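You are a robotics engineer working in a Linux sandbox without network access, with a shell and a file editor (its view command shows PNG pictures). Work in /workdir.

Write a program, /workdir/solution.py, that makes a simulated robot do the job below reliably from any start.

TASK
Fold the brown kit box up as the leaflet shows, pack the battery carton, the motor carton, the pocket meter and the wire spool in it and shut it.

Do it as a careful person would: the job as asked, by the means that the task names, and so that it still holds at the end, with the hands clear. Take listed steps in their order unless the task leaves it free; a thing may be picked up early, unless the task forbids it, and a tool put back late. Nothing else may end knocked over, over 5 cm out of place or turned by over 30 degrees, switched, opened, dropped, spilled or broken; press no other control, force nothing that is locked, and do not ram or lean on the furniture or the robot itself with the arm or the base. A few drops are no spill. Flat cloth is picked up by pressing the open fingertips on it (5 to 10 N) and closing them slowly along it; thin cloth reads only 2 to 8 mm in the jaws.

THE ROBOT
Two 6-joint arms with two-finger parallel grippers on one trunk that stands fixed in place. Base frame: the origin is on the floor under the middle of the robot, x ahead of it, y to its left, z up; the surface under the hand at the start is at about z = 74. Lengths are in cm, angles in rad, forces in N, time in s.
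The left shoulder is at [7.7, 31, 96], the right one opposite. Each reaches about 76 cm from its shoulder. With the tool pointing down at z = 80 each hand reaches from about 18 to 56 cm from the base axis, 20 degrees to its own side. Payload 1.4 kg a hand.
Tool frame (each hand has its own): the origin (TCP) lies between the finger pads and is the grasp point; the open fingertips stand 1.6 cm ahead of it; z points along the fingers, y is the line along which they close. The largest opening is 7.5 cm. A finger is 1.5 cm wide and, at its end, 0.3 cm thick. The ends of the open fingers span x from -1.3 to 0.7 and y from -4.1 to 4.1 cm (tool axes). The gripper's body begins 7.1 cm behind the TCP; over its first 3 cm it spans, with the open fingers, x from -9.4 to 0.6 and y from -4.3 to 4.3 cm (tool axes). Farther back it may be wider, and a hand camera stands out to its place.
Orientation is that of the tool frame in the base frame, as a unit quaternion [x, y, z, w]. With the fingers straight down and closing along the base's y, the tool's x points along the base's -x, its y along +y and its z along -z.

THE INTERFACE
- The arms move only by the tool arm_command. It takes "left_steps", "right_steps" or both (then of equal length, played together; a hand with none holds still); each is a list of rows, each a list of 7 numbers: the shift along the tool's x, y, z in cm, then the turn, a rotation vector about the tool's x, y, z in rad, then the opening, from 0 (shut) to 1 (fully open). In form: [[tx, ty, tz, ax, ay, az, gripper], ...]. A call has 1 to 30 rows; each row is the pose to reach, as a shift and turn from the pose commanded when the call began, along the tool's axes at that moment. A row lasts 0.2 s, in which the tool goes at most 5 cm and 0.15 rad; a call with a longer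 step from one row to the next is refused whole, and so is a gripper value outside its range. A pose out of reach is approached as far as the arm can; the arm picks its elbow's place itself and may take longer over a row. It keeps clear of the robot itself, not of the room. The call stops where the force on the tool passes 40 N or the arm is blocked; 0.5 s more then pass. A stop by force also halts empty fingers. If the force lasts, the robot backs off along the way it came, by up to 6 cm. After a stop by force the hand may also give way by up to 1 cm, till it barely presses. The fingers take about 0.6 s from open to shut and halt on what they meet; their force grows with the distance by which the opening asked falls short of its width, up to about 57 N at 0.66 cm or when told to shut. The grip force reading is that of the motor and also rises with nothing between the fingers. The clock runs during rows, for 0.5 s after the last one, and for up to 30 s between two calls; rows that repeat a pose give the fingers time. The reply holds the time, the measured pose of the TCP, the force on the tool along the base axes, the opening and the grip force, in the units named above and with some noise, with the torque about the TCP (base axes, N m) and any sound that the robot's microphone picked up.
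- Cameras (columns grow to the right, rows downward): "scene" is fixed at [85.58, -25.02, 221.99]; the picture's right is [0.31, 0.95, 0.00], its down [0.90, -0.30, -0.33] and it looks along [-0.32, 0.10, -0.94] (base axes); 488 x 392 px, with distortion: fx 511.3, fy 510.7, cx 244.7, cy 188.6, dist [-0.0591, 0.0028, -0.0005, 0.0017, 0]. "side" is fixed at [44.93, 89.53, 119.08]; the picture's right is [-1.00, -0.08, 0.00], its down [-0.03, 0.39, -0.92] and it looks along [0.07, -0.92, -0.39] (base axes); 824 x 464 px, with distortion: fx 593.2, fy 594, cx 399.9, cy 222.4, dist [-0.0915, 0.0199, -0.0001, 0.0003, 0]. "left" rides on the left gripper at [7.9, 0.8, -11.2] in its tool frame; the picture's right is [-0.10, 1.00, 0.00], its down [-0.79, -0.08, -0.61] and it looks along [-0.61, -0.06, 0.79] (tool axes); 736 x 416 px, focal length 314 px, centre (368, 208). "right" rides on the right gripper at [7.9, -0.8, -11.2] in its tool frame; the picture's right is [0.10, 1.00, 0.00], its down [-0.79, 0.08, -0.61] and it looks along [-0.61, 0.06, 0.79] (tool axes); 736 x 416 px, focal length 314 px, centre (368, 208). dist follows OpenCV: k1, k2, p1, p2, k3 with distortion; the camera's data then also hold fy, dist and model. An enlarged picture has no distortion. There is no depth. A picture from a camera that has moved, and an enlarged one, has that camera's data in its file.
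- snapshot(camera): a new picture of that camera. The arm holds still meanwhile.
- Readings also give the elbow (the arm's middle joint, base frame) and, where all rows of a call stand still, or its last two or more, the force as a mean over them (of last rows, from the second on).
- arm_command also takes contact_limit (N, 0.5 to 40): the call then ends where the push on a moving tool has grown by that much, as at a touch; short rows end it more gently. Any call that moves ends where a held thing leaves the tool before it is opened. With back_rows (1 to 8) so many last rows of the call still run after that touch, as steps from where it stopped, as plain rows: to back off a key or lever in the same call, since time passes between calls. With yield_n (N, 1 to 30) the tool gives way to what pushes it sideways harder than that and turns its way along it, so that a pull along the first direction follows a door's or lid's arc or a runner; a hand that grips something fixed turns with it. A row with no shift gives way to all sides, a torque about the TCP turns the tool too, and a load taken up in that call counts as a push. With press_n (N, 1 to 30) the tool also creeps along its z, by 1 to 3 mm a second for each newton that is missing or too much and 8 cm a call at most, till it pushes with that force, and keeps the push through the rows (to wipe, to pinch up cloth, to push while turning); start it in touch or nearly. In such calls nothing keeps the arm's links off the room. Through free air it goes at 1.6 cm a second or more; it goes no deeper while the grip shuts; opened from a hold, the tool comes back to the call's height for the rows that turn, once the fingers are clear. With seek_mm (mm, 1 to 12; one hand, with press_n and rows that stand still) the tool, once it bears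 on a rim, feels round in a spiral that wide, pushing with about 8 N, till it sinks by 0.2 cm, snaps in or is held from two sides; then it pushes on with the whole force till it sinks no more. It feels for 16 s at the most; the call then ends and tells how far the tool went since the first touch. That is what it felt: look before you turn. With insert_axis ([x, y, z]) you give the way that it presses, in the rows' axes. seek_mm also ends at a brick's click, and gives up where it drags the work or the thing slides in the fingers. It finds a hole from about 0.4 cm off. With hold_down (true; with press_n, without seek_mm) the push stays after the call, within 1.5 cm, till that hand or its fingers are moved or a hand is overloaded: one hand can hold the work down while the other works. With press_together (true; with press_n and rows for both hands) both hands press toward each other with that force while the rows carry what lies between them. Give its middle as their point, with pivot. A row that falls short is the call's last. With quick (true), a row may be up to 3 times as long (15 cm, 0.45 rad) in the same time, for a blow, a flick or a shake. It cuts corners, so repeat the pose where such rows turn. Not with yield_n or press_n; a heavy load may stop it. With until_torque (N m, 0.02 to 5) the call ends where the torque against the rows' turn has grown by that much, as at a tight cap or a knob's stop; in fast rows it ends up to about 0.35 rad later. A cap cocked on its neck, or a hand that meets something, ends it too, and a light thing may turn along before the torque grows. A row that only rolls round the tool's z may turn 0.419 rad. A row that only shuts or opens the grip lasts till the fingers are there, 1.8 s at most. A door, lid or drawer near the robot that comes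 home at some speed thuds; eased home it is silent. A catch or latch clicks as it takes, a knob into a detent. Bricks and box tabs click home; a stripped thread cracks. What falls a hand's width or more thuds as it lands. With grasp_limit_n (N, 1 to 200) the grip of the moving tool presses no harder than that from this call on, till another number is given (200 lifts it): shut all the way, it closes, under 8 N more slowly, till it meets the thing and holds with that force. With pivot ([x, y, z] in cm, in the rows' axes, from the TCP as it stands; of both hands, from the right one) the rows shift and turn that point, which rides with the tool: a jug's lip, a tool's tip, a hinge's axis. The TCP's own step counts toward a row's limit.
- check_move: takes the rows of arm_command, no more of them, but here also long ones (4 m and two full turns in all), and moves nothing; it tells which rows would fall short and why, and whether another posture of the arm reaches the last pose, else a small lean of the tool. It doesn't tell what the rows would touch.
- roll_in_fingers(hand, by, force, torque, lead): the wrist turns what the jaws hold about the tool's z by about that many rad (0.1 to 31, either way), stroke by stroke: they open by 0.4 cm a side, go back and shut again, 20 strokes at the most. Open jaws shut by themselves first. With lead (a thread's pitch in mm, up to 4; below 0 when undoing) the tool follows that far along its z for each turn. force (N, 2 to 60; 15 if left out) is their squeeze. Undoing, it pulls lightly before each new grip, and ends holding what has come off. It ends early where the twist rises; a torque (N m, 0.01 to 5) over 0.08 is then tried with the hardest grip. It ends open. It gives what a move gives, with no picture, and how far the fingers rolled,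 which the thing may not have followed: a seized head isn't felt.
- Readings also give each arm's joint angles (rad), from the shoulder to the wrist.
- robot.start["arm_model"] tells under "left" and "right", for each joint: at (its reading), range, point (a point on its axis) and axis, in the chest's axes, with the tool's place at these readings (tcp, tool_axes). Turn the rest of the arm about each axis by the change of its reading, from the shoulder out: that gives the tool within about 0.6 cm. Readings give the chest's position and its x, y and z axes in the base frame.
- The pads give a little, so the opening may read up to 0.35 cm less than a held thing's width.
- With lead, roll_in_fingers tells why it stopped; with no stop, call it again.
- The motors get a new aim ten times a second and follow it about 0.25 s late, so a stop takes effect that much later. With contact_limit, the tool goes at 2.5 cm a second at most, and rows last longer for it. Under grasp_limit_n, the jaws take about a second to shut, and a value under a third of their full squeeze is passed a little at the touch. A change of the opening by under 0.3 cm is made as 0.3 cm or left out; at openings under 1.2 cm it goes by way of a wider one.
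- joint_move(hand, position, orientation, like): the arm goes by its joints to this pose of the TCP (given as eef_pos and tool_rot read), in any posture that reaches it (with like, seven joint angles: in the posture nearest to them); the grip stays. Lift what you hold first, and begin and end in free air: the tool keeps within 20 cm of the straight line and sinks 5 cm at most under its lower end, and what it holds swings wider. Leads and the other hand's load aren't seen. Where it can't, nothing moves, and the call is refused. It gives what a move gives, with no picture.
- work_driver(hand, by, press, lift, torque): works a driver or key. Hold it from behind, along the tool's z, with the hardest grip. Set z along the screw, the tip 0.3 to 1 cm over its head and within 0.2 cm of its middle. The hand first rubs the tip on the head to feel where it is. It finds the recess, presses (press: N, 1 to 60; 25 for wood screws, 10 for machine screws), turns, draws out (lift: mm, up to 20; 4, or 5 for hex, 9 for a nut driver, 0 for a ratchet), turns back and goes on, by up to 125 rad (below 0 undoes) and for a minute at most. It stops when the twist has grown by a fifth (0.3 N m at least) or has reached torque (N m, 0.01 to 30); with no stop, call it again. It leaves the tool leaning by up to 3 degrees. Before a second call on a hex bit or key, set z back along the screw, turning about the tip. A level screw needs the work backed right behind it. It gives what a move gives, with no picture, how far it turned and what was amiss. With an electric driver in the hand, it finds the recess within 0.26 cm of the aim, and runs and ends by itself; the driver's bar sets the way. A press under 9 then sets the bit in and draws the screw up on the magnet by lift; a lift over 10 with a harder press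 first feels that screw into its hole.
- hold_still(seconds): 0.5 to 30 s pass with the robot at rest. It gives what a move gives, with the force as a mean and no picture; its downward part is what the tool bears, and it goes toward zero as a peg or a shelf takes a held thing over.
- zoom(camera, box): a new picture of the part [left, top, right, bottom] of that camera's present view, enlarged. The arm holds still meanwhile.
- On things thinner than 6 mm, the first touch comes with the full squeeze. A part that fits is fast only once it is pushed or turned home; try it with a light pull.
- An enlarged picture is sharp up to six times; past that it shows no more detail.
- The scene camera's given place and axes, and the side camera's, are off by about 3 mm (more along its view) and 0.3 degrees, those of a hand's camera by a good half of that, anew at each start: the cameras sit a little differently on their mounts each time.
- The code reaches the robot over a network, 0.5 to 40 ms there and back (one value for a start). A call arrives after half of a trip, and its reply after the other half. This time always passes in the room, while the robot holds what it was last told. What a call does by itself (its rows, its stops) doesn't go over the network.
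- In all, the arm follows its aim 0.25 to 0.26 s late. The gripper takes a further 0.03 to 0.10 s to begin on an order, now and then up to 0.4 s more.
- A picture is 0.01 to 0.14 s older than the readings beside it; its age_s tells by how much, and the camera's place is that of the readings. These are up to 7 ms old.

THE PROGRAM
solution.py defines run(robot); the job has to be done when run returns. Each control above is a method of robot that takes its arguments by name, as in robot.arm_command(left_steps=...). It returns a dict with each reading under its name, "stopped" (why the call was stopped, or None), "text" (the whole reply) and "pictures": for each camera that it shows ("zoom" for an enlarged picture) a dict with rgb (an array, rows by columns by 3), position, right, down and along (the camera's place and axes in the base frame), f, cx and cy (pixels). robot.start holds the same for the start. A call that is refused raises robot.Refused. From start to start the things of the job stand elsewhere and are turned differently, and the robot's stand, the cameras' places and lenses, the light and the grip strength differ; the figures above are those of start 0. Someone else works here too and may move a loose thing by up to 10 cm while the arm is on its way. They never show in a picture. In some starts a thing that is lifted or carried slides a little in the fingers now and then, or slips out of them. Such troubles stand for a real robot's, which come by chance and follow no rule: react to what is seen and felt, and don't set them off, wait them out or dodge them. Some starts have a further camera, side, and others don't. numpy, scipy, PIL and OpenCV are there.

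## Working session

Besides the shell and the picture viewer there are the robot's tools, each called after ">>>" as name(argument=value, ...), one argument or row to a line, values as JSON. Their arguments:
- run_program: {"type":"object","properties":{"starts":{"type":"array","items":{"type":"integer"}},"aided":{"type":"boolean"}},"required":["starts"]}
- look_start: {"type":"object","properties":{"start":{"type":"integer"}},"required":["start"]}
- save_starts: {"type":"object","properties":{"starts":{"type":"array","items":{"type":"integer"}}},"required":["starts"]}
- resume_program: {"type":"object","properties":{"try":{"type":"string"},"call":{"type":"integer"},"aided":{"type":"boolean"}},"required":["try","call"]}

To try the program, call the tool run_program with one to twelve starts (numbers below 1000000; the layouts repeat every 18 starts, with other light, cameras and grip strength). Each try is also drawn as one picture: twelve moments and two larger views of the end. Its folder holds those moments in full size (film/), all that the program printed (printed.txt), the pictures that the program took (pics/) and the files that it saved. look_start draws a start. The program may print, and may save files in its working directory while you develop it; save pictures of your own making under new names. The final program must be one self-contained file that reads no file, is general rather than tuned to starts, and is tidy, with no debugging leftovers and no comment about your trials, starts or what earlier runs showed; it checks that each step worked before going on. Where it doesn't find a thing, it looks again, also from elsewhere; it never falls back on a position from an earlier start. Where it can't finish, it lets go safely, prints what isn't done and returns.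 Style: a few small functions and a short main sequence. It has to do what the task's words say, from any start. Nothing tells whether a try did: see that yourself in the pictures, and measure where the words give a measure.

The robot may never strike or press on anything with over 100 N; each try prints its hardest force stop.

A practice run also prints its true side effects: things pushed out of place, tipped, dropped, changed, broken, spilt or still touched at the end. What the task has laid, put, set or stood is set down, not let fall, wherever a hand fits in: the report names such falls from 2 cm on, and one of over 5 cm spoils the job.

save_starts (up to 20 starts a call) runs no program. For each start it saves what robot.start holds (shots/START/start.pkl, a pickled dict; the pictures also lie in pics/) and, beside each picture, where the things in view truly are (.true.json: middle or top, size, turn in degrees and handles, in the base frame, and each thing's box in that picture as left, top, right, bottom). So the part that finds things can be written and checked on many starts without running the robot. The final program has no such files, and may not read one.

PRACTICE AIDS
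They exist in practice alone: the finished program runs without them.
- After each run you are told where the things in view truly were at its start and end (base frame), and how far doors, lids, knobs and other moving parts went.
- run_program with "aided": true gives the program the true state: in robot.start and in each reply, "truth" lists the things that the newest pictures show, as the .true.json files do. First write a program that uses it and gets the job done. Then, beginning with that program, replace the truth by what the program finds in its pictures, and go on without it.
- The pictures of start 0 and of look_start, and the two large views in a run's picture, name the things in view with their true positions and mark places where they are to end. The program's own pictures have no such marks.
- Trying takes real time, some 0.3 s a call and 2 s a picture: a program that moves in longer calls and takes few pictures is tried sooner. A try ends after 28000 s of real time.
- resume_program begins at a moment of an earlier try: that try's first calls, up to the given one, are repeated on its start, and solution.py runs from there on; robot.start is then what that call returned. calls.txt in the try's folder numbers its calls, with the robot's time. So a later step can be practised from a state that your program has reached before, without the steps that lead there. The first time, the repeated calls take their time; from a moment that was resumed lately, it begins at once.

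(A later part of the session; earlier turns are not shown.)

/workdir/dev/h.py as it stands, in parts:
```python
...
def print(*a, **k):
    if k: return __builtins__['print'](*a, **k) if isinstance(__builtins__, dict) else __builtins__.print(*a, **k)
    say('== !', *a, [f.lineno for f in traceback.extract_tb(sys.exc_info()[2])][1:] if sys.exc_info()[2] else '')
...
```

>>> run_program(
  starts=[186,187,188,189,190,191,192,193,194,195,196,197],
  aided=false,
)

```text
start 186: the program ran to its end; ended at 1064 s after 535 calls; force stops 0; side effects: none; picture: runs/130_start186/film.png
truly, at the start (base frame, cm): brown kit box middle [38.2, -15.1, 74.1], turned 154.0 degrees; battery carton middle [63.7, 11.1, 74.8], turned -6.0 degrees; brown kit box inside top [38.1, -15.3, 74.3], turned 154.0 degrees; motor carton middle [48.0, 24.5, 75.1], turned 20.0 degrees; pocket meter middle [51.9, 10.3, 75.0], turned -159.0 degrees; wire spool middle [39.2, 15.9, 75.0], turned -79.0 degrees; brown kit box right side middle [28.2, -10.3, 74.1], turned to 0.0 degrees (shut 90.0, open 0.0); brown kit box right front ear middle [33.4, 0.3, 74.1], turned to -0.0 degrees (shut 90.0, open 0.0); brown kit box right back ear middle [23.2, -20.6, 74.1], turned to 0.0 degrees (shut 90.0, open 0.0); brown kit box front wall middle [43.2, -4.7, 74.1], turned to -0.0 degrees (shut 90.0, open 0.0); brown kit box back wall middle [33.1, -25.5, 74.1], turned to -0.0 degrees (shut 90.0, open 0.0); brown kit box wall top middle [44.4, -2.2, 74.1], turned to -0.0 degrees (shut 90.0, open 0.0); brown kit box inner wall middle [45.6, 0.2, 74.1], turned to -0.0 degrees (shut 90.0, open 0.0); brown kit box left side middle [48.1, -20.0, 74.1], turned to -0.0 degrees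 (shut 90.0, open 0.0); brown kit box left front ear middle [53.2, -9.4, 74.1], turned to -0.0 degrees (shut 90.0, open 0.0); brown kit box left back ear middle [43.0, -30.3, 74.1], turned to 0.0 degrees (shut 90.0, open 0.0)
truly, at the end (base frame, cm): brown kit box middle [40.4, 0.4, 74.1], turned 169.0 degrees; battery carton middle [43.3, -3.3, 75.1], turned -12.0 degrees; brown kit box inside top [40.4, 0.2, 74.3], turned 169.0 degrees; motor carton middle [36.5, -2.3, 75.4], turned -11.0 degrees; pocket meter middle [37.5, 4.4, 75.3], turned 169.0 degrees; wire spool middle [44.3, 2.9, 75.3], turned -140.0 degrees
truly, parts that move: brown kit box right side turns from 90 (shut) to 0 (open) degrees: 0 at the start, 0 to 146.8 on the way, 89.5 at the end; brown kit box right front ear turns from 90 (shut) to 0 (open) degrees: -0 at the start, -27.9 to 148.3 on the way, 89.6 at the end; brown kit box right back ear turns from 90 (shut) to 0 (open) degrees: 0 at the start, -27.9 to 167 on the way, 90.1 at the end; brown kit box front wall turns from 90 (shut) to 0 (open) degrees: -0 at the start, -0 to 90.6 on the way, 89.4 at the end; brown kit box back wall turns from 90 (shut) to 0 (open) degrees: -0 at the start, -1.4 to 90.5 on the way, 88.6 at the end; brown kit box wall top turns from 90 (shut) to 0 (open) degrees: -0 at the start, -0.2 to 98.1 on the way, 88.6 at the end; brown kit box inner wall turns from 90 (shut) to 0 (open) degrees: -0 at the start, -0.1 to 110.2 on the way, 90.6 at the end; brown kit box left side turns from 90 (shut) to 0 (open) degrees: -0 at the start, -0 to 121.2 on the way, 89.6 at the end
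The box is folded, packed and shut.

start 187: the program ran to its end; ended at 1160 s after 615 calls; force stops 0; side effects: none; picture: runs/130_start187/film.png
truly, at the start (base frame, cm): brown kit box middle [43.0, -15.8, 74.1], turned 175.0 degrees; battery carton middle [51.0, 15.2, 74.8], turned 61.0 degrees; brown kit box inside top [43.0, -15.9, 74.3], turned 175.0 degrees; motor carton middle [39.0, 18.1, 75.1], turned 171.0 degrees; pocket meter middle [32.2, 26.7, 75.0], turned -153.0 degrees; wire spool middle [53.5, 24.5, 75.0], turned -118.0 degrees; brown kit box right front ear middle [33.1, -3.0, 74.1], turned to -0.0 degrees (shut 90.0, open 0.0); brown kit box right side middle [32.0, -14.7, 74.1], turned to 0.0 degrees (shut 90.0, open 0.0); brown kit box front wall middle [44.1, -4.2, 74.1], turned to -0.0 degrees (shut 90.0, open 0.0); brown kit box wall top middle [44.3, -1.5, 74.1], turned to -0.0 degrees (shut 90.0, open 0.0); brown kit box inner wall middle [44.6, 1.2, 74.1], turned to 0.0 degrees (shut 90.0, open 0.0); brown kit box right back ear middle [30.9, -26.2, 74.1], turned to 0.0 degrees (shut 90.0, open 0.0); brown kit box back wall middle [41.9, -27.3, 74.1], turned to -0.0 degrees (shut 90.0, open 0.0); brown kit box left front ear middle [55.1, -5.1, 74.1], turned to -0.0 degrees (shut 90.0, open 0.0); brown kit box left side middle [54.0, -16.8, 74.1], turned to 0.0 degrees (shut 90.0, open 0.0); brown kit box left back ear middle [52.9, -28.3, 74.1], turned to 0.0 degrees (shut 90.0, open 0.0)
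truly, at the end (base frame, cm): brown kit box middle [41.3, 1.0, 74.1], turned 168.0 degrees; battery carton middle [44.3, -3.0, 75.1], turned -12.0 degrees; brown kit box inside top [41.3, 0.9, 74.3], turned 168.0 degrees; motor carton middle [37.4, -1.3, 75.4], turned 167.0 degrees; pocket meter middle [45.7, 3.5, 75.3], turned 167.0 degrees; wire spool middle [38.6, 5.2, 75.3], turned -39.0 degrees
truly, parts that move: brown kit box right front ear turns from 90 (shut) to 0 (open) degrees: -0 at the start, -29.7 to 151.9 on the way, 89.6 at the end; brown kit box right side turns from 90 (shut) to 0 (open) degrees: 0 at the start, 0 to 147.2 on the way, 89.5 at the end; brown kit box front wall turns from 90 (shut) to 0 (open) degrees: -0 at the start, -0 to 90.6 on the way, 89.4 at the end; brown kit box wall top turns from 90 (shut) to 0 (open) degrees: -0 at the start, -0.2 to 98.1 on the way, 87.3 at the end; brown kit box inner wall turns from 90 (shut) to 0 (open) degrees: 0 at the start, -0.1 to 109.2 on the way, 91.8 at the end; brown kit box right back ear turns from 90 (shut) to 0 (open) degrees: 0 at the start, -29.6 to 163.9 on the way, 91.4 at the end; brown kit box back wall turns from 90 (shut) to 0 (open) degrees: -0 at the start, -1.1 to 90.5 on the way, 89.3 at the end; brown kit box left front ear turns from 90 (shut) to 0 (open) degrees: -0 at the start, -0 to 149.3 on the way, 89.6 at the end
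pack: the battery carton is not in the jaws
pack: the motor carton is not in the jaws
pack: the pocket meter is not in the jaws
pack: the pocket meter is not in the jaws
The box is folded, packed and shut.

start 188: the program ran to its end; ended at 1161 s after 546 calls; force stops 0; side effects: none; picture: runs/130_start188/film.png
truly, at the start (base frame, cm): brown kit box middle [41.1, -23.4, 74.1], turned 171.0 degrees; battery carton middle [42.4, 7.3, 74.8], turned 116.0 degrees; brown kit box inside top [41.1, -23.6, 74.3], turned 171.0 degrees; motor carton middle [35.6, 24.0, 75.1], turned 104.0 degrees; pocket meter middle [44.7, 24.7, 75.0], turned -3.0 degrees; wire spool middle [63.6, 11.4, 75.0], turned -143.0 degrees; brown kit box right front ear middle [32.2, -10.0, 74.1], turned to -0.0 degrees (shut 90.0, open 0.0); brown kit box right side middle [30.2, -21.6, 74.1], turned to 0.0 degrees (shut 90.0, open 0.0); brown kit box front wall middle [43.1, -12.0, 74.1], turned to -0.0 degrees (shut 90.0, open 0.0); brown kit box wall top middle [43.5, -9.3, 74.1], turned to -0.0 degrees (shut 90.0, open 0.0); brown kit box inner wall middle [44.0, -6.6, 74.1], turned to 0.0 degrees (shut 90.0, open 0.0); brown kit box right back ear middle [28.4, -33.0, 74.1], turned to 0.0 degrees (shut 90.0, open 0.0); brown kit box back wall middle [39.2, -34.8, 74.1], turned to -0.0 degrees (shut 90.0, open 0.0); brown kit box left front ear middle [54.0, -13.7, 74.1], turned to -0.0 degrees (shut 90.0, open 0.0); brown kit box left side middle [52.1, -25.2, 74.1], turned to 0.0 degrees (shut 90.0, open 0.0); brown kit box right lid wing middle [27.4, -44.4, 74.1], turned to 0.0 degrees (shut 90.0, open 0.0)
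truly, at the end (base frame, cm): brown kit box middle [41.0, 0.8, 74.1], turned 168.0 degrees; battery carton middle [44.0, -2.9, 75.1], turned 168.0 degrees; brown kit box inside top [41.0, 0.6, 74.3], turned 168.0 degrees; motor carton middle [37.4, -1.8, 75.4], turned 168.0 degrees; pocket meter middle [45.1, 3.3, 75.3], turned 168.0 degrees; wire spool middle [38.3, 4.5, 75.3], turned -68.0 degrees
truly, parts that move: brown kit box right front ear turns from 90 (shut) to 0 (open) degrees: -0 at the start, -27.6 to 147.3 on the way, 89.6 at the end; brown kit box right side turns from 90 (shut) to 0 (open) degrees: 0 at the start, 0 to 146.1 on the way, 89.6 at the end; brown kit box front wall turns from 90 (shut) to 0 (open) degrees: -0 at the start, -0 to 90.6 on the way, 89.4 at the end; brown kit box wall top turns from 90 (shut) to 0 (open) degrees: -0 at the start, -0.2 to 98.3 on the way, 87.7 at the end; brown kit box inner wall turns from 90 (shut) to 0 (open) degrees: 0 at the start, -0.1 to 108.6 on the way, 91.5 at the end; brown kit box right back ear turns from 90 (shut) to 0 (open) degrees: 0 at the start, -27.6 to 164 on the way, 89.8 at the end; brown kit box back wall turns from 90 (shut) to 0 (open) degrees: -0 at the start, -1 to 90.5 on the way, 87.7 at the end; brown kit box left front ear turns from 90 (shut) to 0 (open) degrees: -0 at the start, -0.1 to 151.6 on the way, 89.6 at the end
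The box is folded, packed and shut.

start 189: the program ran to its end; ended at 1090 s after 544 calls; force stops 0; side effects: none; picture: runs/130_start189/film.png
truly, at the start (base frame, cm): brown kit box middle [50.0, -6.9, 74.1], turned -176.0 degrees; battery carton middle [59.3, 39.2, 74.8], turned 123.0 degrees; brown kit box inside top [50.0, -7.0, 74.3], turned -176.0 degrees; motor carton middle [35.0, 23.3, 75.1], turned -31.0 degrees; pocket meter middle [57.6, 18.9, 75.0], turned 28.0 degrees; wire spool middle [45.3, 21.3, 75.0], turned 89.0 degrees; brown kit box right front ear middle [38.2, 4.1, 74.1], turned to -0.0 degrees (shut 90.0, open 0.0); brown kit box right side middle [39.0, -7.6, 74.1], turned to 0.0 degrees (shut 90.0, open 0.0); brown kit box right back ear middle [39.8, -19.1, 74.1], turned to 0.0 degrees (shut 90.0, open 0.0); brown kit box front wall middle [49.2, 4.7, 74.1], turned to -0.0 degrees (shut 90.0, open 0.0); brown kit box wall top middle [49.1, 7.4, 74.1], turned to -0.0 degrees (shut 90.0, open 0.0); brown kit box inner wall middle [48.9, 10.1, 74.1], turned to 0.0 degrees (shut 90.0, open 0.0); brown kit box back wall middle [50.8, -18.4, 74.1], turned to -0.0 degrees (shut 90.0, open 0.0); brown kit box right lid wing middle [41.5, -30.4, 74.1], turned to 0.0 degrees (shut 90.0, open 0.0); brown kit box left front ear middle [60.3, 5.6, 74.1], turned to -0.0 degrees (shut 90.0, open 0.0); brown kit box left side middle [61.1, -6.1, 74.1], turned to 0.0 degrees (shut 90.0, open 0.0)
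truly, at the end (base frame, cm): brown kit box middle [41.1, 1.1, 74.1], turned 168.0 degrees; battery carton middle [43.7, -2.5, 75.1], turned -13.0 degrees; brown kit box inside top [41.0, 1.0, 74.3], turned 168.0 degrees; motor carton middle [37.2, -1.1, 75.4], turned -12.0 degrees; pocket meter middle [38.5, 5.3, 75.3], turned -12.0 degrees; wire spool middle [46.0, 4.3, 75.3], turned 124.0 degrees
truly, parts that move: brown kit box right front ear turns from 90 (shut) to 0 (open) degrees: -0 at the start, -27.1 to 150.7 on the way, 89.6 at the end; brown kit box right side turns from 90 (shut) to 0 (open) degrees: 0 at the start, 0 to 146 on the way, 89.5 at the end; brown kit box right back ear turns from 90 (shut) to 0 (open) degrees: 0 at the start, -27.1 to 160 on the way, 90.1 at the end; brown kit box front wall turns from 90 (shut) to 0 (open) degrees: -0 at the start, -0 to 90.6 on the way, 89.4 at the end; brown kit box wall top turns from 90 (shut) to 0 (open) degrees: -0 at the start, -0 to 98.4 on the way, 87 at the end; brown kit box inner wall turns from 90 (shut) to 0 (open) degrees: 0 at the start, 0 to 109.5 on the way, 92.1 at the end; brown kit box back wall turns from 90 (shut) to 0 (open) degrees: -0 at the start, -1.4 to 90.6 on the way, 88.9 at the end; brown kit box right lid wing turns from 90 (shut) to 0 (open) degrees: 0 at the start, 0 to 151.3 on the way, 87.8 at the end
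The box is folded, packed and shut.

start 190: the program ran to its end; ended at 1199 s after 591 calls; force stops 1, the hardest at 40 N; side effects: none; picture: runs/130_start190/film.png
truly, at the start (base frame, cm): brown kit box middle [40.9, -27.3, 74.1], turned -150.0 degrees; battery carton middle [57.0, 2.2, 74.8], turned -44.0 degrees; brown kit box inside top [41.0, -27.4, 74.3], turned -150.0 degrees; motor carton middle [30.0, 5.4, 75.1], turned 64.0 degrees; pocket meter middle [39.5, 2.7, 75.0], turned -92.0 degrees; wire spool middle [48.7, 20.9, 75.0], turned 106.0 degrees; brown kit box right side middle [31.4, -32.8, 74.1], turned to 0.0 degrees (shut 90.0, open 0.0); brown kit box front wall middle [35.2, -17.2, 74.1], turned to -0.0 degrees (shut 90.0, open 0.0); brown kit box right front ear middle [25.5, -22.6, 74.1], turned to -0.0 degrees (shut 90.0, open 0.0); brown kit box wall top middle [33.8, -14.8, 74.1], turned to -0.0 degrees (shut 90.0, open 0.0); brown kit box back wall middle [46.7, -37.3, 74.1], turned to -0.0 degrees (shut 90.0, open 0.0); brown kit box left side middle [50.5, -21.7, 74.1], turned to 0.0 degrees (shut 90.0, open 0.0); brown kit box inner wall middle [32.5, -12.5, 74.1], turned to 0.0 degrees (shut 90.0, open 0.0); brown kit box right back ear middle [37.1, -42.7, 74.1], turned to 0.0 degrees (shut 90.0, open 0.0); brown kit box left front ear middle [44.7, -11.6, 74.1], turned to -0.0 degrees (shut 90.0, open 0.0); brown kit box left back ear middle [56.3, -31.7, 74.1], turned to 0.0 degrees (shut 90.0, open 0.0)
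truly, at the end (base frame, cm): brown kit box middle [41.6, 1.1, 74.1], turned 169.0 degrees; battery carton middle [44.1, -2.4, 75.1], turned -11.0 degrees; brown kit box inside top [41.5, 0.9, 74.3], turned 169.0 degrees; motor carton middle [37.5, -1.1, 75.4], turned -12.0 degrees; pocket meter middle [45.5, 4.0, 75.3], turned -11.0 degrees; wire spool middle [38.8, 5.3, 75.3], turned 118.0 degrees
truly, parts that move: brown kit box right side turns from 90 (shut) to 0 (open) degrees: 0 at the start, 0 to 158.2 on the way, 90 at the end; brown kit box front wall turns from 90 (shut) to 0 (open) degrees: -0 at the start, -0 to 90.6 on the way, 89.4 at the end; brown kit box right front ear turns from 90 (shut) to 0 (open) degrees: -0 at the start, -69.7 to 148.5 on the way, 89.6 at the end; brown kit box wall top turns from 90 (shut) to 0 (open) degrees: -0 at the start, -0.2 to 97.6 on the way, 87.8 at the end; brown kit box back wall turns from 90 (shut) to 0 (open) degrees: -0 at the start, -1 to 90.5 on the way, 87.9 at the end; brown kit box left side turns from 90 (shut) to 0 (open) degrees: 0 at the start, 0 to 123.9 on the way, 89.6 at the end; brown kit box inner wall turns from 90 (shut) to 0 (open) degrees: 0 at the start, -0.2 to 109.2 on the way, 91.4 at the end; brown kit box right back ear turns from 90 (shut) to 0 (open) degrees: 0 at the start, -69.7 to 158.8 on the way, 89.5 at the end
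clear_table: the battery carton is not in the jaws
crease_near_side: the finger slid off the near side
The box is folded, packed and shut.

start 191: the program ran to its end; ended at 1102 s after 552 calls; force stops 0; side effects: none; picture: runs/130_start191/film.png
truly, at the start (base frame, cm): brown kit box middle [33.2, -18.1, 74.1], turned 168.0 degrees; battery carton middle [31.3, 26.1, 74.8], turned -29.0 degrees; brown kit box inside top [33.1, -18.3, 74.3], turned 168.0 degrees; motor carton middle [49.2, 16.4, 75.1], turned 85.0 degrees; pocket meter middle [23.2, 21.0, 75.0], turned -104.0 degrees; wire spool middle [42.1, 26.5, 75.0], turned -67.0 degrees; brown kit box right front ear middle [24.9, -4.3, 74.1], turned to -0.0 degrees (shut 90.0, open 0.0); brown kit box front wall middle [35.7, -6.8, 74.1], turned to -0.0 degrees (shut 90.0, open 0.0); brown kit box wall top middle [36.3, -4.1, 74.1], turned to -0.0 degrees (shut 90.0, open 0.0); brown kit box right side middle [22.4, -15.7, 74.1], turned to 0.0 degrees (shut 90.0, open 0.0); brown kit box inner wall middle [36.9, -1.5, 74.1], turned to 0.0 degrees (shut 90.0, open 0.0); brown kit box left front ear middle [46.5, -9.0, 74.1], turned to -0.0 degrees (shut 90.0, open 0.0); brown kit box right back ear middle [19.9, -27.0, 74.1], turned to 0.0 degrees (shut 90.0, open 0.0); brown kit box left side middle [44.0, -20.5, 74.1], turned to 0.0 degrees (shut 90.0, open 0.0); brown kit box back wall middle [30.7, -29.4, 74.1], turned to -0.0 degrees (shut 90.0, open 0.0); brown kit box left back ear middle [41.5, -31.7, 74.1], turned to 0.0 degrees (shut 90.0, open 0.0)
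truly, at the end (base frame, cm): brown kit box middle [41.8, 0.4, 74.1], turned 169.0 degrees; battery carton middle [44.7, -3.3, 75.1], turned -13.0 degrees; brown kit box inside top [41.7, 0.2, 74.3], turned 169.0 degrees; motor carton middle [38.2, -2.1, 75.4], turned 169.0 degrees; pocket meter middle [46.2, 2.9, 75.3], turned 169.0 degrees; wire spool middle [39.2, 4.4, 75.3], turned -30.0 degrees; leaflet middle [60.6, -27.0, 87.3], turned -105.0 degrees
truly, parts that move: brown kit box right front ear turns from 90 (shut) to 0 (open) degrees: -0 at the start, -59.5 to 148.2 on the way, 89.6 at the end; brown kit box front wall turns from 90 (shut) to 0 (open) degrees: -0 at the start, -0 to 90.6 on the way, 89.4 at the end; brown kit box wall top turns from 90 (shut) to 0 (open) degrees: -0 at the start, -0 to 98.6 on the way, 86.9 at the end; brown kit box right side turns from 90 (shut) to 0 (open) degrees: 0 at the start, 0 to 155.1 on the way, 90.1 at the end; brown kit box inner wall turns from 90 (shut) to 0 (open) degrees: 0 at the start, 0 to 108.5 on the way, 92.3 at the end; brown kit box left front ear turns from 90 (shut) to 0 (open) degrees: -0 at the start, -0 to 149 on the way, 89.6 at the end; brown kit box right back ear turns from 90 (shut) to 0 (open) degrees: 0 at the start, -59.4 to 161 on the way, 89.5 at the end; brown kit box left side turns from 90 (shut) to 0 (open) degrees: 0 at the start, 0 to 121.8 on the way, 89.6 at the end
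The box is folded, packed and shut.

start 192: the program ran to its end; ended at 1041 s after 520 calls; force stops 0; side effects: none; picture: runs/130_start192/film.png
truly, at the start (base frame, cm): brown kit box middle [32.1, -8.0, 74.1], turned -158.0 degrees; battery carton middle [24.7, 34.5, 74.8], turned 53.0 degrees; brown kit box inside top [32.2, -8.1, 74.3], turned -158.0 degrees; motor carton middle [39.7, 16.9, 75.1], turned -88.0 degrees; pocket meter middle [52.0, 24.2, 75.0], turned 88.0 degrees; wire spool middle [23.9, 21.9, 75.0], turned 40.0 degrees; brown kit box front wall middle [27.7, 2.8, 74.1], turned to -0.0 degrees (shut 90.0, open 0.0); brown kit box wall top middle [26.7, 5.3, 74.1], turned to -0.0 degrees (shut 90.0, open 0.0); brown kit box inner wall middle [25.7, 7.8, 74.1], turned to 0.0 degrees (shut 90.0, open 0.0); brown kit box right front ear middle [17.4, -1.3, 74.1], turned to -0.0 degrees (shut 90.0, open 0.0); brown kit box right side middle [21.8, -12.1, 74.1], turned to 0.0 degrees (shut 90.0, open 0.0); brown kit box left front ear middle [37.9, 7.1, 74.1], turned to -0.0 degrees (shut 90.0, open 0.0); brown kit box left side middle [42.3, -3.8, 74.1], turned to 0.0 degrees (shut 90.0, open 0.0); brown kit box back wall middle [36.5, -18.7, 74.1], turned to -0.0 degrees (shut 90.0, open 0.0); brown kit box right back ear middle [26.2, -22.8, 74.1], turned to 0.0 degrees (shut 90.0, open 0.0); brown kit box left back ear middle [46.7, -14.4, 74.1], turned to 0.0 degrees (shut 90.0, open 0.0)
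truly, at the end (base frame, cm): brown kit box middle [40.6, 1.2, 74.1], turned 169.0 degrees; battery carton middle [37.3, -1.3, 75.1], turned -11.0 degrees; brown kit box inside top [40.5, 1.1, 74.3], turned 169.0 degrees; motor carton middle [43.5, -2.6, 75.4], turned -12.0 degrees; pocket meter middle [44.9, 3.6, 75.3], turned 168.0 degrees; wire spool middle [37.2, 6.2, 75.3], turned 109.0 degrees; brown kit box right front ear middle [36.6, 11.0, 76.6], turned to 89.6 degrees (shut 90.0, open 0.0)
truly, parts that move: brown kit box front wall turns from 90 (shut) to 0 (open) degrees: -0 at the start, -0 to 90.6 on the way, 89.4 at the end; brown kit box wall top turns from 90 (shut) to 0 (open) degrees: -0 at the start, -0.1 to 98.5 on the way, 88.6 at the end; brown kit box inner wall turns from 90 (shut) to 0 (open) degrees: 0 at the start, -0.1 to 110.4 on the way, 90.5 at the end; brown kit box right front ear turns from 90 (shut) to 0 (open) degrees: -0 at the start, -74.9 to 148.1 on the way, 89.6 at the end; brown kit box right side turns from 90 (shut) to 0 (open) degrees: 0 at the start, 0 to 159.8 on the way, 89.9 at the end; brown kit box left front ear turns from 90 (shut) to 0 (open) degrees: -0 at the start, -0 to 149.9 on the way, 89.6 at the end; brown kit box left side turns from 90 (shut) to 0 (open) degrees: 0 at the start, 0 to 120.5 on the way, 89.6 at the end; brown kit box back wall turns from 90 (shut) to 0 (open) degrees: -0 at the start, -0.6 to 90.5 on the way, 88 at the end
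The box is folded, packed and shut.

start 193: the program ran to its end; ended at 1144 s after 564 calls; force stops 1, the hardest at 40 N; side effects: none; picture: runs/130_start193/film.png
truly, at the start (base frame, cm): brown kit box middle [34.2, -22.4, 74.1], turned -177.0 degrees; battery carton middle [43.1, 24.6, 74.8], turned -74.0 degrees; brown kit box inside top [34.2, -22.5, 74.3], turned -177.0 degrees; motor carton middle [49.6, 5.6, 75.1], turned 162.0 degrees; pocket meter middle [56.4, -2.9, 75.0], turned 51.0 degrees; wire spool middle [39.0, 3.7, 75.0], turned 50.0 degrees; brown kit box front wall middle [33.5, -10.8, 74.1], turned to -0.0 degrees (shut 90.0, open 0.0); brown kit box wall top middle [33.4, -8.1, 74.1], turned to -0.0 degrees (shut 90.0, open 0.0); brown kit box right front ear middle [22.5, -11.3, 74.1], turned to -0.0 degrees (shut 90.0, open 0.0); brown kit box inner wall middle [33.2, -5.4, 74.1], turned to 0.0 degrees (shut 90.0, open 0.0); brown kit box right side middle [23.2, -23.0, 74.1], turned to 0.0 degrees (shut 90.0, open 0.0); brown kit box left front ear middle [44.6, -10.0, 74.1], turned to -0.0 degrees (shut 90.0, open 0.0); brown kit box left side middle [45.3, -21.7, 74.1], turned to 0.0 degrees (shut 90.0, open 0.0); brown kit box back wall middle [34.9, -33.9, 74.1], turned to -0.0 degrees (shut 90.0, open 0.0); brown kit box right back ear middle [23.9, -34.5, 74.1], turned to 0.0 degrees (shut 90.0, open 0.0); brown kit box left back ear middle [45.9, -33.2, 74.1], turned to 0.0 degrees (shut 90.0, open 0.0)
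truly, at the end (base frame, cm): brown kit box middle [41.6, 0.2, 74.1], turned 169.0 degrees; battery carton middle [44.6, -3.8, 75.1], turned -12.0 degrees; brown kit box inside top [41.6, 0.0, 74.3], turned 169.0 degrees; motor carton middle [37.5, -2.3, 75.4], turned 168.0 degrees; pocket meter middle [45.8, 2.8, 75.3], turned 170.0 degrees; wire spool middle [38.9, 4.0, 75.3], turned 96.0 degrees
truly, parts that move: brown kit box front wall turns from 90 (shut) to 0 (open) degrees: -0 at the start, -0 to 90.6 on the way, 89.4 at the end; brown kit box wall top turns from 90 (shut) to 0 (open) degrees: -0 at the start, -0.1 to 98.4 on the way, 83.1 at the end; brown kit box right front ear turns from 90 (shut) to 0 (open) degrees: -0 at the start, -20.4 to 148.6 on the way, 89.6 at the end; brown kit box inner wall turns from 90 (shut) to 0 (open) degrees: 0 at the start, 0 to 110.6 on the way, 96 at the end; brown kit box right side turns from 90 (shut) to 0 (open) degrees: 0 at the start, 0 to 143.5 on the way, 89.5 at the end; brown kit box left front ear turns from 90 (shut) to 0 (open) degrees: -0 at the start, -0 to 150.7 on the way, 89.6 at the end; brown kit box left side turns from 90 (shut) to 0 (open) degrees: 0 at the start, 0 to 120.7 on the way, 89.5 at the end; brown kit box back wall turns from 90 (shut) to 0 (open) degrees: -0 at the start, -0.8 to 90.5 on the way, 89.2 at the end
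pack: the motor carton is not in the jaws
The box is folded, packed and shut.

start 194: the program ran to its end; ended at 1125 s after 564 calls; force stops 0; side effects: none; picture: runs/130_start194/film.png
truly, at the start (base frame, cm): brown kit box middle [38.2, -7.8, 74.1], turned -159.0 degrees; battery carton middle [39.6, 31.0, 74.8], turned -26.0 degrees; brown kit box inside top [38.2, -8.0, 74.3], turned -159.0 degrees; motor carton middle [60.0, 31.2, 75.1], turned -1.0 degrees; pocket meter middle [28.5, 21.5, 75.0], turned -148.0 degrees; wire spool middle [45.6, 14.9, 75.0], turned 102.0 degrees; brown kit box right front ear middle [23.6, -0.9, 74.1], turned to -0.0 degrees (shut 90.0, open 0.0); brown kit box front wall middle [34.0, 3.0, 74.1], turned to -0.0 degrees (shut 90.0, open 0.0); brown kit box wall top middle [33.0, 5.5, 74.1], turned to -0.0 degrees (shut 90.0, open 0.0); brown kit box right side middle [27.9, -11.9, 74.1], turned to 0.0 degrees (shut 90.0, open 0.0); brown kit box inner wall middle [32.0, 8.0, 74.1], turned to 0.0 degrees (shut 90.0, open 0.0); brown kit box left front ear middle [44.2, 7.1, 74.1], turned to -0.0 degrees (shut 90.0, open 0.0); brown kit box left side middle [48.5, -3.8, 74.1], turned to 0.0 degrees (shut 90.0, open 0.0); brown kit box right back ear middle [32.1, -22.6, 74.1], turned to 0.0 degrees (shut 90.0, open 0.0); brown kit box back wall middle [42.4, -18.6, 74.1], turned to -0.0 degrees (shut 90.0, open 0.0); brown kit box left back ear middle [52.6, -14.6, 74.1], turned to 0.0 degrees (shut 90.0, open 0.0)
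truly, at the end (base frame, cm): brown kit box middle [41.4, 1.2, 74.1], turned 168.0 degrees; battery carton middle [44.4, -2.7, 75.1], turned -14.0 degrees; brown kit box inside top [41.4, 1.0, 74.3], turned 168.0 degrees; motor carton middle [37.3, -1.2, 75.4], turned -12.0 degrees; pocket meter middle [45.7, 3.7, 75.3], turned 168.0 degrees; wire spool middle [39.0, 5.3, 75.3], turned 132.0 degrees
truly, parts that move: brown kit box right front ear turns from 90 (shut) to 0 (open) degrees: -0 at the start, -25.7 to 149.9 on the way, 89.6 at the end; brown kit box front wall turns from 90 (shut) to 0 (open) degrees: -0 at the start, -0 to 90.6 on the way, 89.4 at the end; brown kit box wall top turns from 90 (shut) to 0 (open) degrees: -0 at the start, -0.4 to 98.4 on the way, 88.3 at the end; brown kit box right side turns from 90 (shut) to 0 (open) degrees: 0 at the start, 0 to 145.5 on the way, 89.6 at the end; brown kit box inner wall turns from 90 (shut) to 0 (open) degrees: 0 at the start, -0.2 to 110 on the way, 90.9 at the end; brown kit box left front ear turns from 90 (shut) to 0 (open) degrees: -0 at the start, -0 to 149.5 on the way, 89.6 at the end; brown kit box left side turns from 90 (shut) to 0 (open) degrees: 0 at the start, 0 to 120.9 on the way, 89.6 at the end; brown kit box right back ear turns from 90 (shut) to 0 (open) degrees: 0 at the start, -25.7 to 162.8 on the way, 90.6 at the end
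crease_near_side: the finger slid off the near side
The box is folded, packed and shut.

start 195: the program ran to its end; ended at 1107 s after 558 calls; force stops 1, the hardest at 40 N; side effects: none; picture: runs/130_start195/film.png
truly, at the start (base frame, cm): brown kit box middle [40.6, -18.7, 74.1], turned 178.0 degrees; battery carton middle [52.1, 2.3, 74.8], turned -162.0 degrees; brown kit box inside top [40.6, -18.8, 74.3], turned 178.0 degrees; motor carton middle [38.0, 8.8, 75.1], turned 42.0 degrees; pocket meter middle [44.1, 23.1, 75.0], turned 67.0 degrees; wire spool middle [58.5, 10.2, 75.0], turned -153.0 degrees; brown kit box right side middle [29.6, -18.3, 74.1], turned to 0.0 degrees (shut 90.0, open 0.0); brown kit box back wall middle [40.3, -30.2, 74.1], turned to -0.0 degrees (shut 90.0, open 0.0); brown kit box front wall middle [41.0, -7.1, 74.1], turned to -0.0 degrees (shut 90.0, open 0.0); brown kit box right back ear middle [29.3, -29.9, 74.1], turned to 0.0 degrees (shut 90.0, open 0.0); brown kit box right front ear middle [29.9, -6.6, 74.1], turned to -0.0 degrees (shut 90.0, open 0.0); brown kit box wall top middle [41.1, -4.4, 74.1], turned to -0.0 degrees (shut 90.0, open 0.0); brown kit box left side middle [51.7, -19.0, 74.1], turned to 0.0 degrees (shut 90.0, open 0.0); brown kit box inner wall middle [41.1, -1.7, 74.1], turned to 0.0 degrees (shut 90.0, open 0.0); brown kit box left back ear middle [51.3, -30.5, 74.1], turned to 0.0 degrees (shut 90.0, open 0.0); brown kit box left front ear middle [52.0, -7.3, 74.1], turned to -0.0 degrees (shut 90.0, open 0.0)
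truly, at the end (base frame, cm): brown kit box middle [41.0, 1.2, 74.1], turned 169.0 degrees; battery carton middle [43.4, -2.6, 75.1], turned 169.0 degrees; brown kit box inside top [40.9, 1.0, 74.3], turned 169.0 degrees; motor carton middle [37.1, -1.3, 75.4], turned -11.0 degrees; pocket meter middle [45.4, 3.8, 75.3], turned -12.0 degrees; wire spool middle [38.6, 5.3, 75.3], turned -132.0 degrees
truly, parts that move: brown kit box right side turns from 90 (shut) to 0 (open) degrees: 0 at the start, 0 to 144.1 on the way, 89.6 at the end; brown kit box back wall turns from 90 (shut) to 0 (open) degrees: -0 at the start, -0.6 to 90.5 on the way, 88.7 at the end; brown kit box front wall turns from 90 (shut) to 0 (open) degrees: -0 at the start, -0 to 90.6 on the way, 89.4 at the end; brown kit box right back ear turns from 90 (shut) to 0 (open) degrees: 0 at the start, -22.1 to 160.8 on the way, 91.1 at the end; brown kit box right front ear turns from 90 (shut) to 0 (open) degrees: -0 at the start, -22.1 to 148.7 on the way, 89.6 at the end; brown kit box wall top turns from 90 (shut) to 0 (open) degrees: -0 at the start, -0.1 to 97.8 on the way, 87.1 at the end; brown kit box left side turns from 90 (shut) to 0 (open) degrees: 0 at the start, 0 to 120.6 on the way, 89.6 at the end; brown kit box inner wall turns from 90 (shut) to 0 (open) degrees: 0 at the start, -0.1 to 109.7 on the way, 92.1 at the end
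clear_table: the motor carton is not in the jaws
The box is folded, packed and shut.

start 196: the program ran to its end; ended at 1147 s after 572 calls; force stops 0; side effects: none; picture: runs/130_start196/film.png
truly, at the start (base frame, cm): brown kit box middle [29.8, -16.7, 74.1], turned -176.0 degrees; battery carton middle [23.9, 9.4, 74.8], turned 91.0 degrees; brown kit box inside top [29.8, -16.9, 74.3], turned -176.0 degrees; motor carton middle [43.0, 13.0, 75.1], turned -10.0 degrees; pocket meter middle [23.7, 19.3, 75.0], turned 61.0 degrees; wire spool middle [33.2, 16.3, 75.0], turned -122.0 degrees; brown kit box front wall middle [29.0, -5.2, 74.1], turned to -0.0 degrees (shut 90.0, open 0.0); brown kit box wall top middle [28.8, -2.4, 74.1], turned to -0.0 degrees (shut 90.0, open 0.0); brown kit box inner wall middle [28.6, 0.3, 74.1], turned to 0.0 degrees (shut 90.0, open 0.0); brown kit box right front ear middle [18.0, -5.8, 74.1], turned to -0.0 degrees (shut 90.0, open 0.0); brown kit box right side middle [18.8, -17.5, 74.1], turned to 0.0 degrees (shut 90.0, open 0.0); brown kit box left front ear middle [40.0, -4.2, 74.1], turned to -0.0 degrees (shut 90.0, open 0.0); brown kit box left side middle [40.9, -15.9, 74.1], turned to 0.0 degrees (shut 90.0, open 0.0); brown kit box back wall middle [30.6, -28.3, 74.1], turned to -0.0 degrees (shut 90.0, open 0.0); brown kit box right back ear middle [19.6, -29.0, 74.1], turned to 0.0 degrees (shut 90.0, open 0.0); brown kit box left back ear middle [41.6, -27.4, 74.1], turned to 0.0 degrees (shut 90.0, open 0.0)
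truly, at the end (base frame, cm): brown kit box middle [41.0, 0.2, 74.1], turned 169.0 degrees; battery carton middle [37.2, -2.3, 75.1], turned 168.0 degrees; brown kit box inside top [41.0, 0.0, 74.3], turned 169.0 degrees; motor carton middle [45.2, 2.9, 75.4], turned -11.0 degrees; pocket meter middle [43.8, -4.0, 75.3], turned 170.0 degrees; wire spool middle [38.3, 3.9, 75.3], turned -85.0 degrees
truly, parts that move: brown kit box front wall turns from 90 (shut) to 0 (open) degrees: -0 at the start, -0.4 to 90.6 on the way, 89.4 at the end; brown kit box wall top turns from 90 (shut) to 0 (open) degrees: -0 at the start, -0.1 to 98.5 on the way, 89.8 at the end; brown kit box inner wall turns from 90 (shut) to 0 (open) degrees: 0 at the start, -0.1 to 109.5 on the way, 89.3 at the end; brown kit box right front ear turns from 90 (shut) to 0 (open) degrees: -0 at the start, -72.4 to 150.5 on the way, 89.6 at the end; brown kit box right side turns from 90 (shut) to 0 (open) degrees: 0 at the start, 0 to 159 on the way, 89.9 at the end; brown kit box left front ear turns from 90 (shut) to 0 (open) degrees: -0 at the start, -0 to 149 on the way, 89.6 at the end; brown kit box left side turns from 90 (shut) to 0 (open) degrees: 0 at the start, 0 to 121.1 on the way, 89.6 at the end; brown kit box back wall turns from 90 (shut) to 0 (open) degrees: -0 at the start, -0.9 to 90.5 on the way, 87.5 at the end
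clear_table: the pocket meter is not in the jaws
The box is folded, packed and shut.

start 197: the program ran to its end; ended at 1137 s after 554 calls; force stops 1, the hardest at 40 N; side effects: none; picture: runs/130_start197/film.png
truly, at the start (base frame, cm): brown kit box middle [40.8, 5.0, 74.1], turned -178.0 degrees; battery carton middle [63.6, 24.4, 74.8], turned -121.0 degrees; brown kit box inside top [40.9, 4.9, 74.3], turned -178.0 degrees; motor carton middle [29.4, 28.1, 75.1], turned -89.0 degrees; pocket meter middle [60.7, 7.6, 75.0], turned 176.0 degrees; wire spool middle [37.8, 31.6, 75.0], turned 59.0 degrees; brown kit box lid flap middle [41.7, -28.2, 74.1], turned to 0.0 degrees (shut 90.0, open 0.0); brown kit box right front ear middle [29.5, 16.5, 74.1], turned to -0.0 degrees (shut 90.0, open 0.0); brown kit box inner wall middle [40.4, 22.0, 74.1], turned to 0.0 degrees (shut 90.0, open 0.0); brown kit box wall top middle [40.5, 19.3, 74.1], turned to -0.0 degrees (shut 90.0, open 0.0); brown kit box front wall middle [40.5, 16.6, 74.1], turned to -0.0 degrees (shut 90.0, open 0.0); brown kit box right lid wing middle [31.4, -18.2, 74.1], turned to 0.0 degrees (shut 90.0, open 0.0); brown kit box lid middle [41.5, -17.6, 74.1], turned to 0.0 degrees (shut 90.0, open 0.0); brown kit box right side middle [29.8, 4.7, 74.1], turned to 0.0 degrees (shut 90.0, open 0.0); brown kit box left front ear middle [51.6, 17.1, 74.1], turned to -0.0 degrees (shut 90.0, open 0.0); brown kit box left lid wing middle [51.5, -17.6, 74.1], turned to 0.0 degrees (shut 90.0, open 0.0)
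truly, at the end (base frame, cm): brown kit box middle [41.2, 1.8, 74.1], turned 169.0 degrees; battery carton middle [43.8, -2.1, 75.1], turned -101.0 degrees; brown kit box inside top [41.1, 1.6, 74.3], turned 169.0 degrees; motor carton middle [37.2, -0.7, 75.4], turned -10.0 degrees; pocket meter middle [45.2, 4.4, 75.3], turned 168.0 degrees; wire spool middle [38.5, 6.0, 75.3], turned 89.0 degrees
truly, parts that move: brown kit box lid flap turns from 90 (shut) to 0 (open) degrees: 0 at the start, -15.3 to 118.7 on the way, 86 at the end; brown kit box right front ear turns from 90 (shut) to 0 (open) degrees: -0 at the start, -45.9 to 149.1 on the way, 89.6 at the end; brown kit box inner wall turns from 90 (shut) to 0 (open) degrees: 0 at the start, -0.1 to 108.5 on the way, 91.3 at the end; brown kit box wall top turns from 90 (shut) to 0 (open) degrees: -0 at the start, -0.1 to 98.3 on the way, 87.9 at the end; brown kit box front wall turns from 90 (shut) to 0 (open) degrees: -0 at the start, -0 to 90.6 on the way, 89.4 at the end; brown kit box right lid wing turns from 90 (shut) to 0 (open) degrees: 0 at the start, 0 to 154.5 on the way, 88 at the end; brown kit box lid turns from 90 (shut) to 0 (open) degrees: 0 at the start, -1.2 to 93.9 on the way, 93.9 at the end; brown kit box right side turns from 90 (shut) to 0 (open) degrees: 0 at the start, 0 to 151.4 on the way, 89.5 at the end
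clear_table: the motor carton is not in the jaws
The box is folded, packed and shut.
```

```bash
cd /workdir; md5sum solution.py; ls runs | grep '^130' ; ls runs/130_start186 runs/130_start186/film
```

```text
03e068165ab3750873665a17984384df  solution.py
130_start186
130_start187
130_start188
130_start189
130_start190
130_start191
130_start192
130_start193
130_start194
130_start195
130_start196
130_start197
runs/130_start186:
calls.txt
film
film.png
pics
printed.txt
solution.py

runs/130_start186/film:
00_0s.png
01_41s.png
02_77s.png
03_117s.png
04_177s.png
05_243s.png
06_379s.png
07_522s.png
08_685s.png
09_804s.png
10_940s.png
11_1064s.png
```

```bash
cd /workdir; python3 -c "
from PIL import Image, ImageDraw
import glob
ims=[]
for s in range(186,198):
    f=sorted(glob.glob(f'runs/130_start{s}/film/*.png'))[-1]
    im=Image.open(f).convert('RGB'); print(s,f,im.size)
    ImageDraw.Draw(im).text((5,5),str(s),fill=(255,255,0))
    ims.append(im)
w,h=ims[0].size
M=Image.new('RGB',(w*4,h*3))
for i,im in enumerate(ims): M.paste(im.resize((w,h)),((i%4)*w,(i//4)*h))
M.save('dev/m130.png'); print(M.size)
print(Image.open('runs/130_start186/film.png').size)
"; ls runs/130_start186/pics | tail -8
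```

```text
186 runs/130_start186/film/11_1064s.png (640, 400)
187 runs/130_start187/film/11_1160s.png (640, 400)
188 runs/130_start188/film/11_1161s.png (640, 400)
189 runs/130_start189/film/11_1090s.png (640, 400)
190 runs/130_start190/film/11_1199s.png (640, 400)
191 runs/130_start191/film/11_1102s.png (640, 400)
192 runs/130_start192/film/11_1041s.png (640, 400)
193 runs/130_start193/film/11_1144s.png (640, 400)
194 runs/130_start194/film/11_1125s.png (640, 400)
195 runs/130_start195/film/11_1107s.png (640, 400)
196 runs/130_start196/film/11_1147s.png (640, 400)
197 runs/130_start197/film/11_1137s.png (640, 400)
(2560, 1200)
(1280, 1000)
560_zoom.json
560_zoom.png
561_zoom.json
561_zoom.png
591_zoom.json
591_zoom.png
592_zoom.json
592_zoom.png
```

View /workdir/runs/130_start186/film.png

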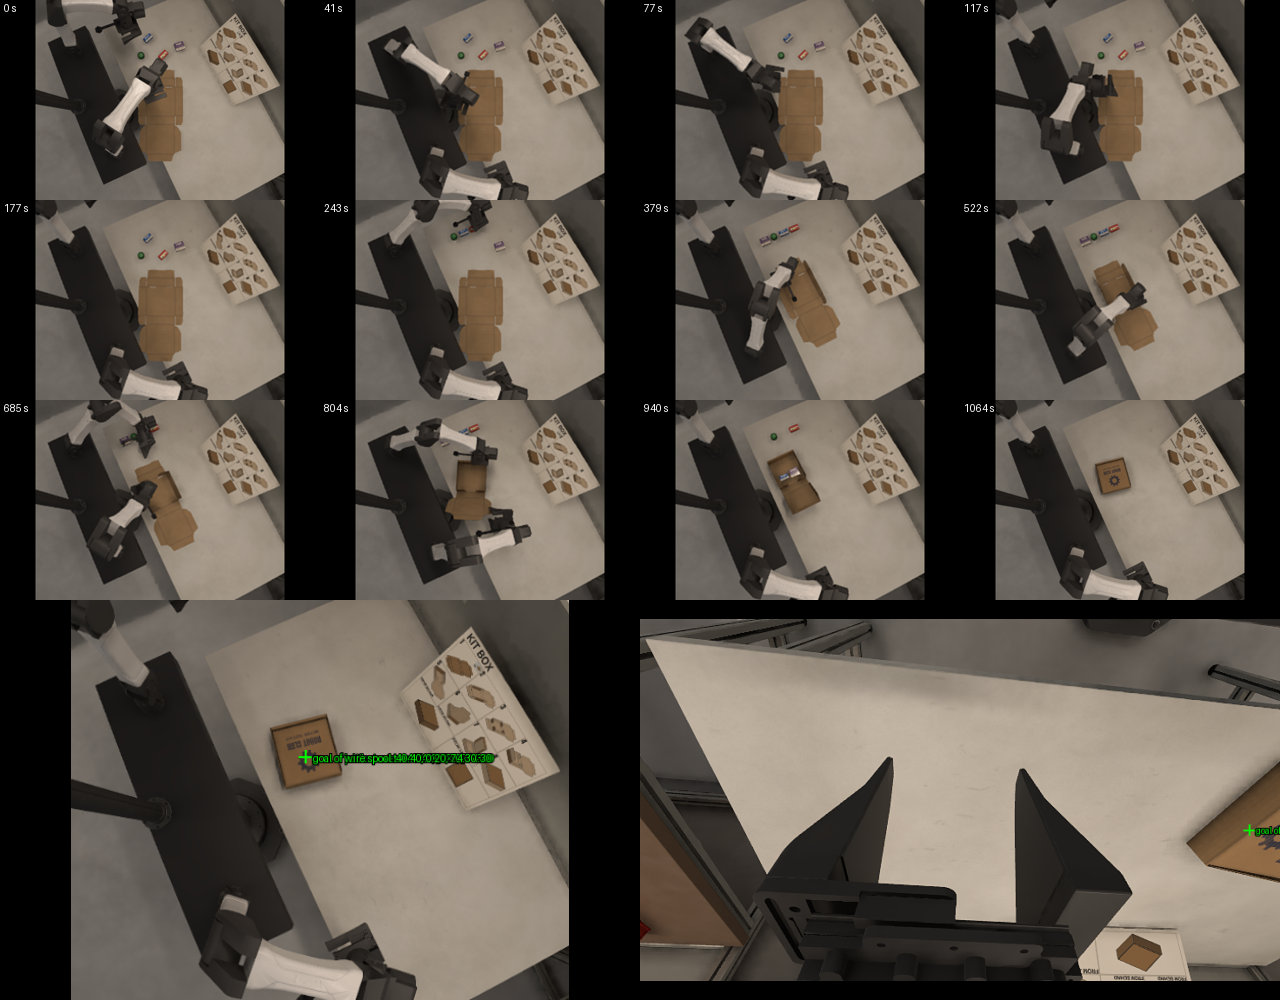

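```bash
cd /workdir; python3 -c "
from PIL import Image, ImageDraw
import glob
ims=[]
for s in range(186,198):
    f=sorted(glob.glob(f'runs/130_start{s}/pics/*.png'))[-1]
    im=Image.open(f).convert('RGB'); print(s,f,im.size)
    im=im.resize((440,int(440*im.size[1]/im.size[0])))
    ImageDraw.Draw(im).text((5,5),str(s),fill=(255,255,0))
    ims.append(im)
w=440;h=max(i.size[1] for i in ims)
M=Image.new('RGB',(w*4,h*3))
for i,im in enumerate(ims): M.paste(im,((i%4)*w,(i//4)*h))
M.save('dev/z130.png'); print(M.size)
"
```

```text
186 runs/130_start186/pics/592_zoom.png (488, 392)
187 runs/130_start187/pics/673_zoom.png (488, 392)
188 runs/130_start188/pics/604_zoom.png (488, 392)
189 runs/130_start189/pics/601_zoom.png (488, 392)
190 runs/130_start190/pics/650_zoom.png (488, 392)
191 runs/130_start191/pics/608_zoom.png (488, 392)
192 runs/130_start192/pics/575_zoom.png (488, 392)
193 runs/130_start193/pics/620_zoom.png (488, 392)
194 runs/130_start194/pics/621_zoom.png (488, 392)
195 runs/130_start195/pics/615_zoom.png (488, 392)
196 runs/130_start196/pics/627_zoom.png (488, 392)
197 runs/130_start197/pics/612_zoom.png (488, 392)
(1760, 1059)
```

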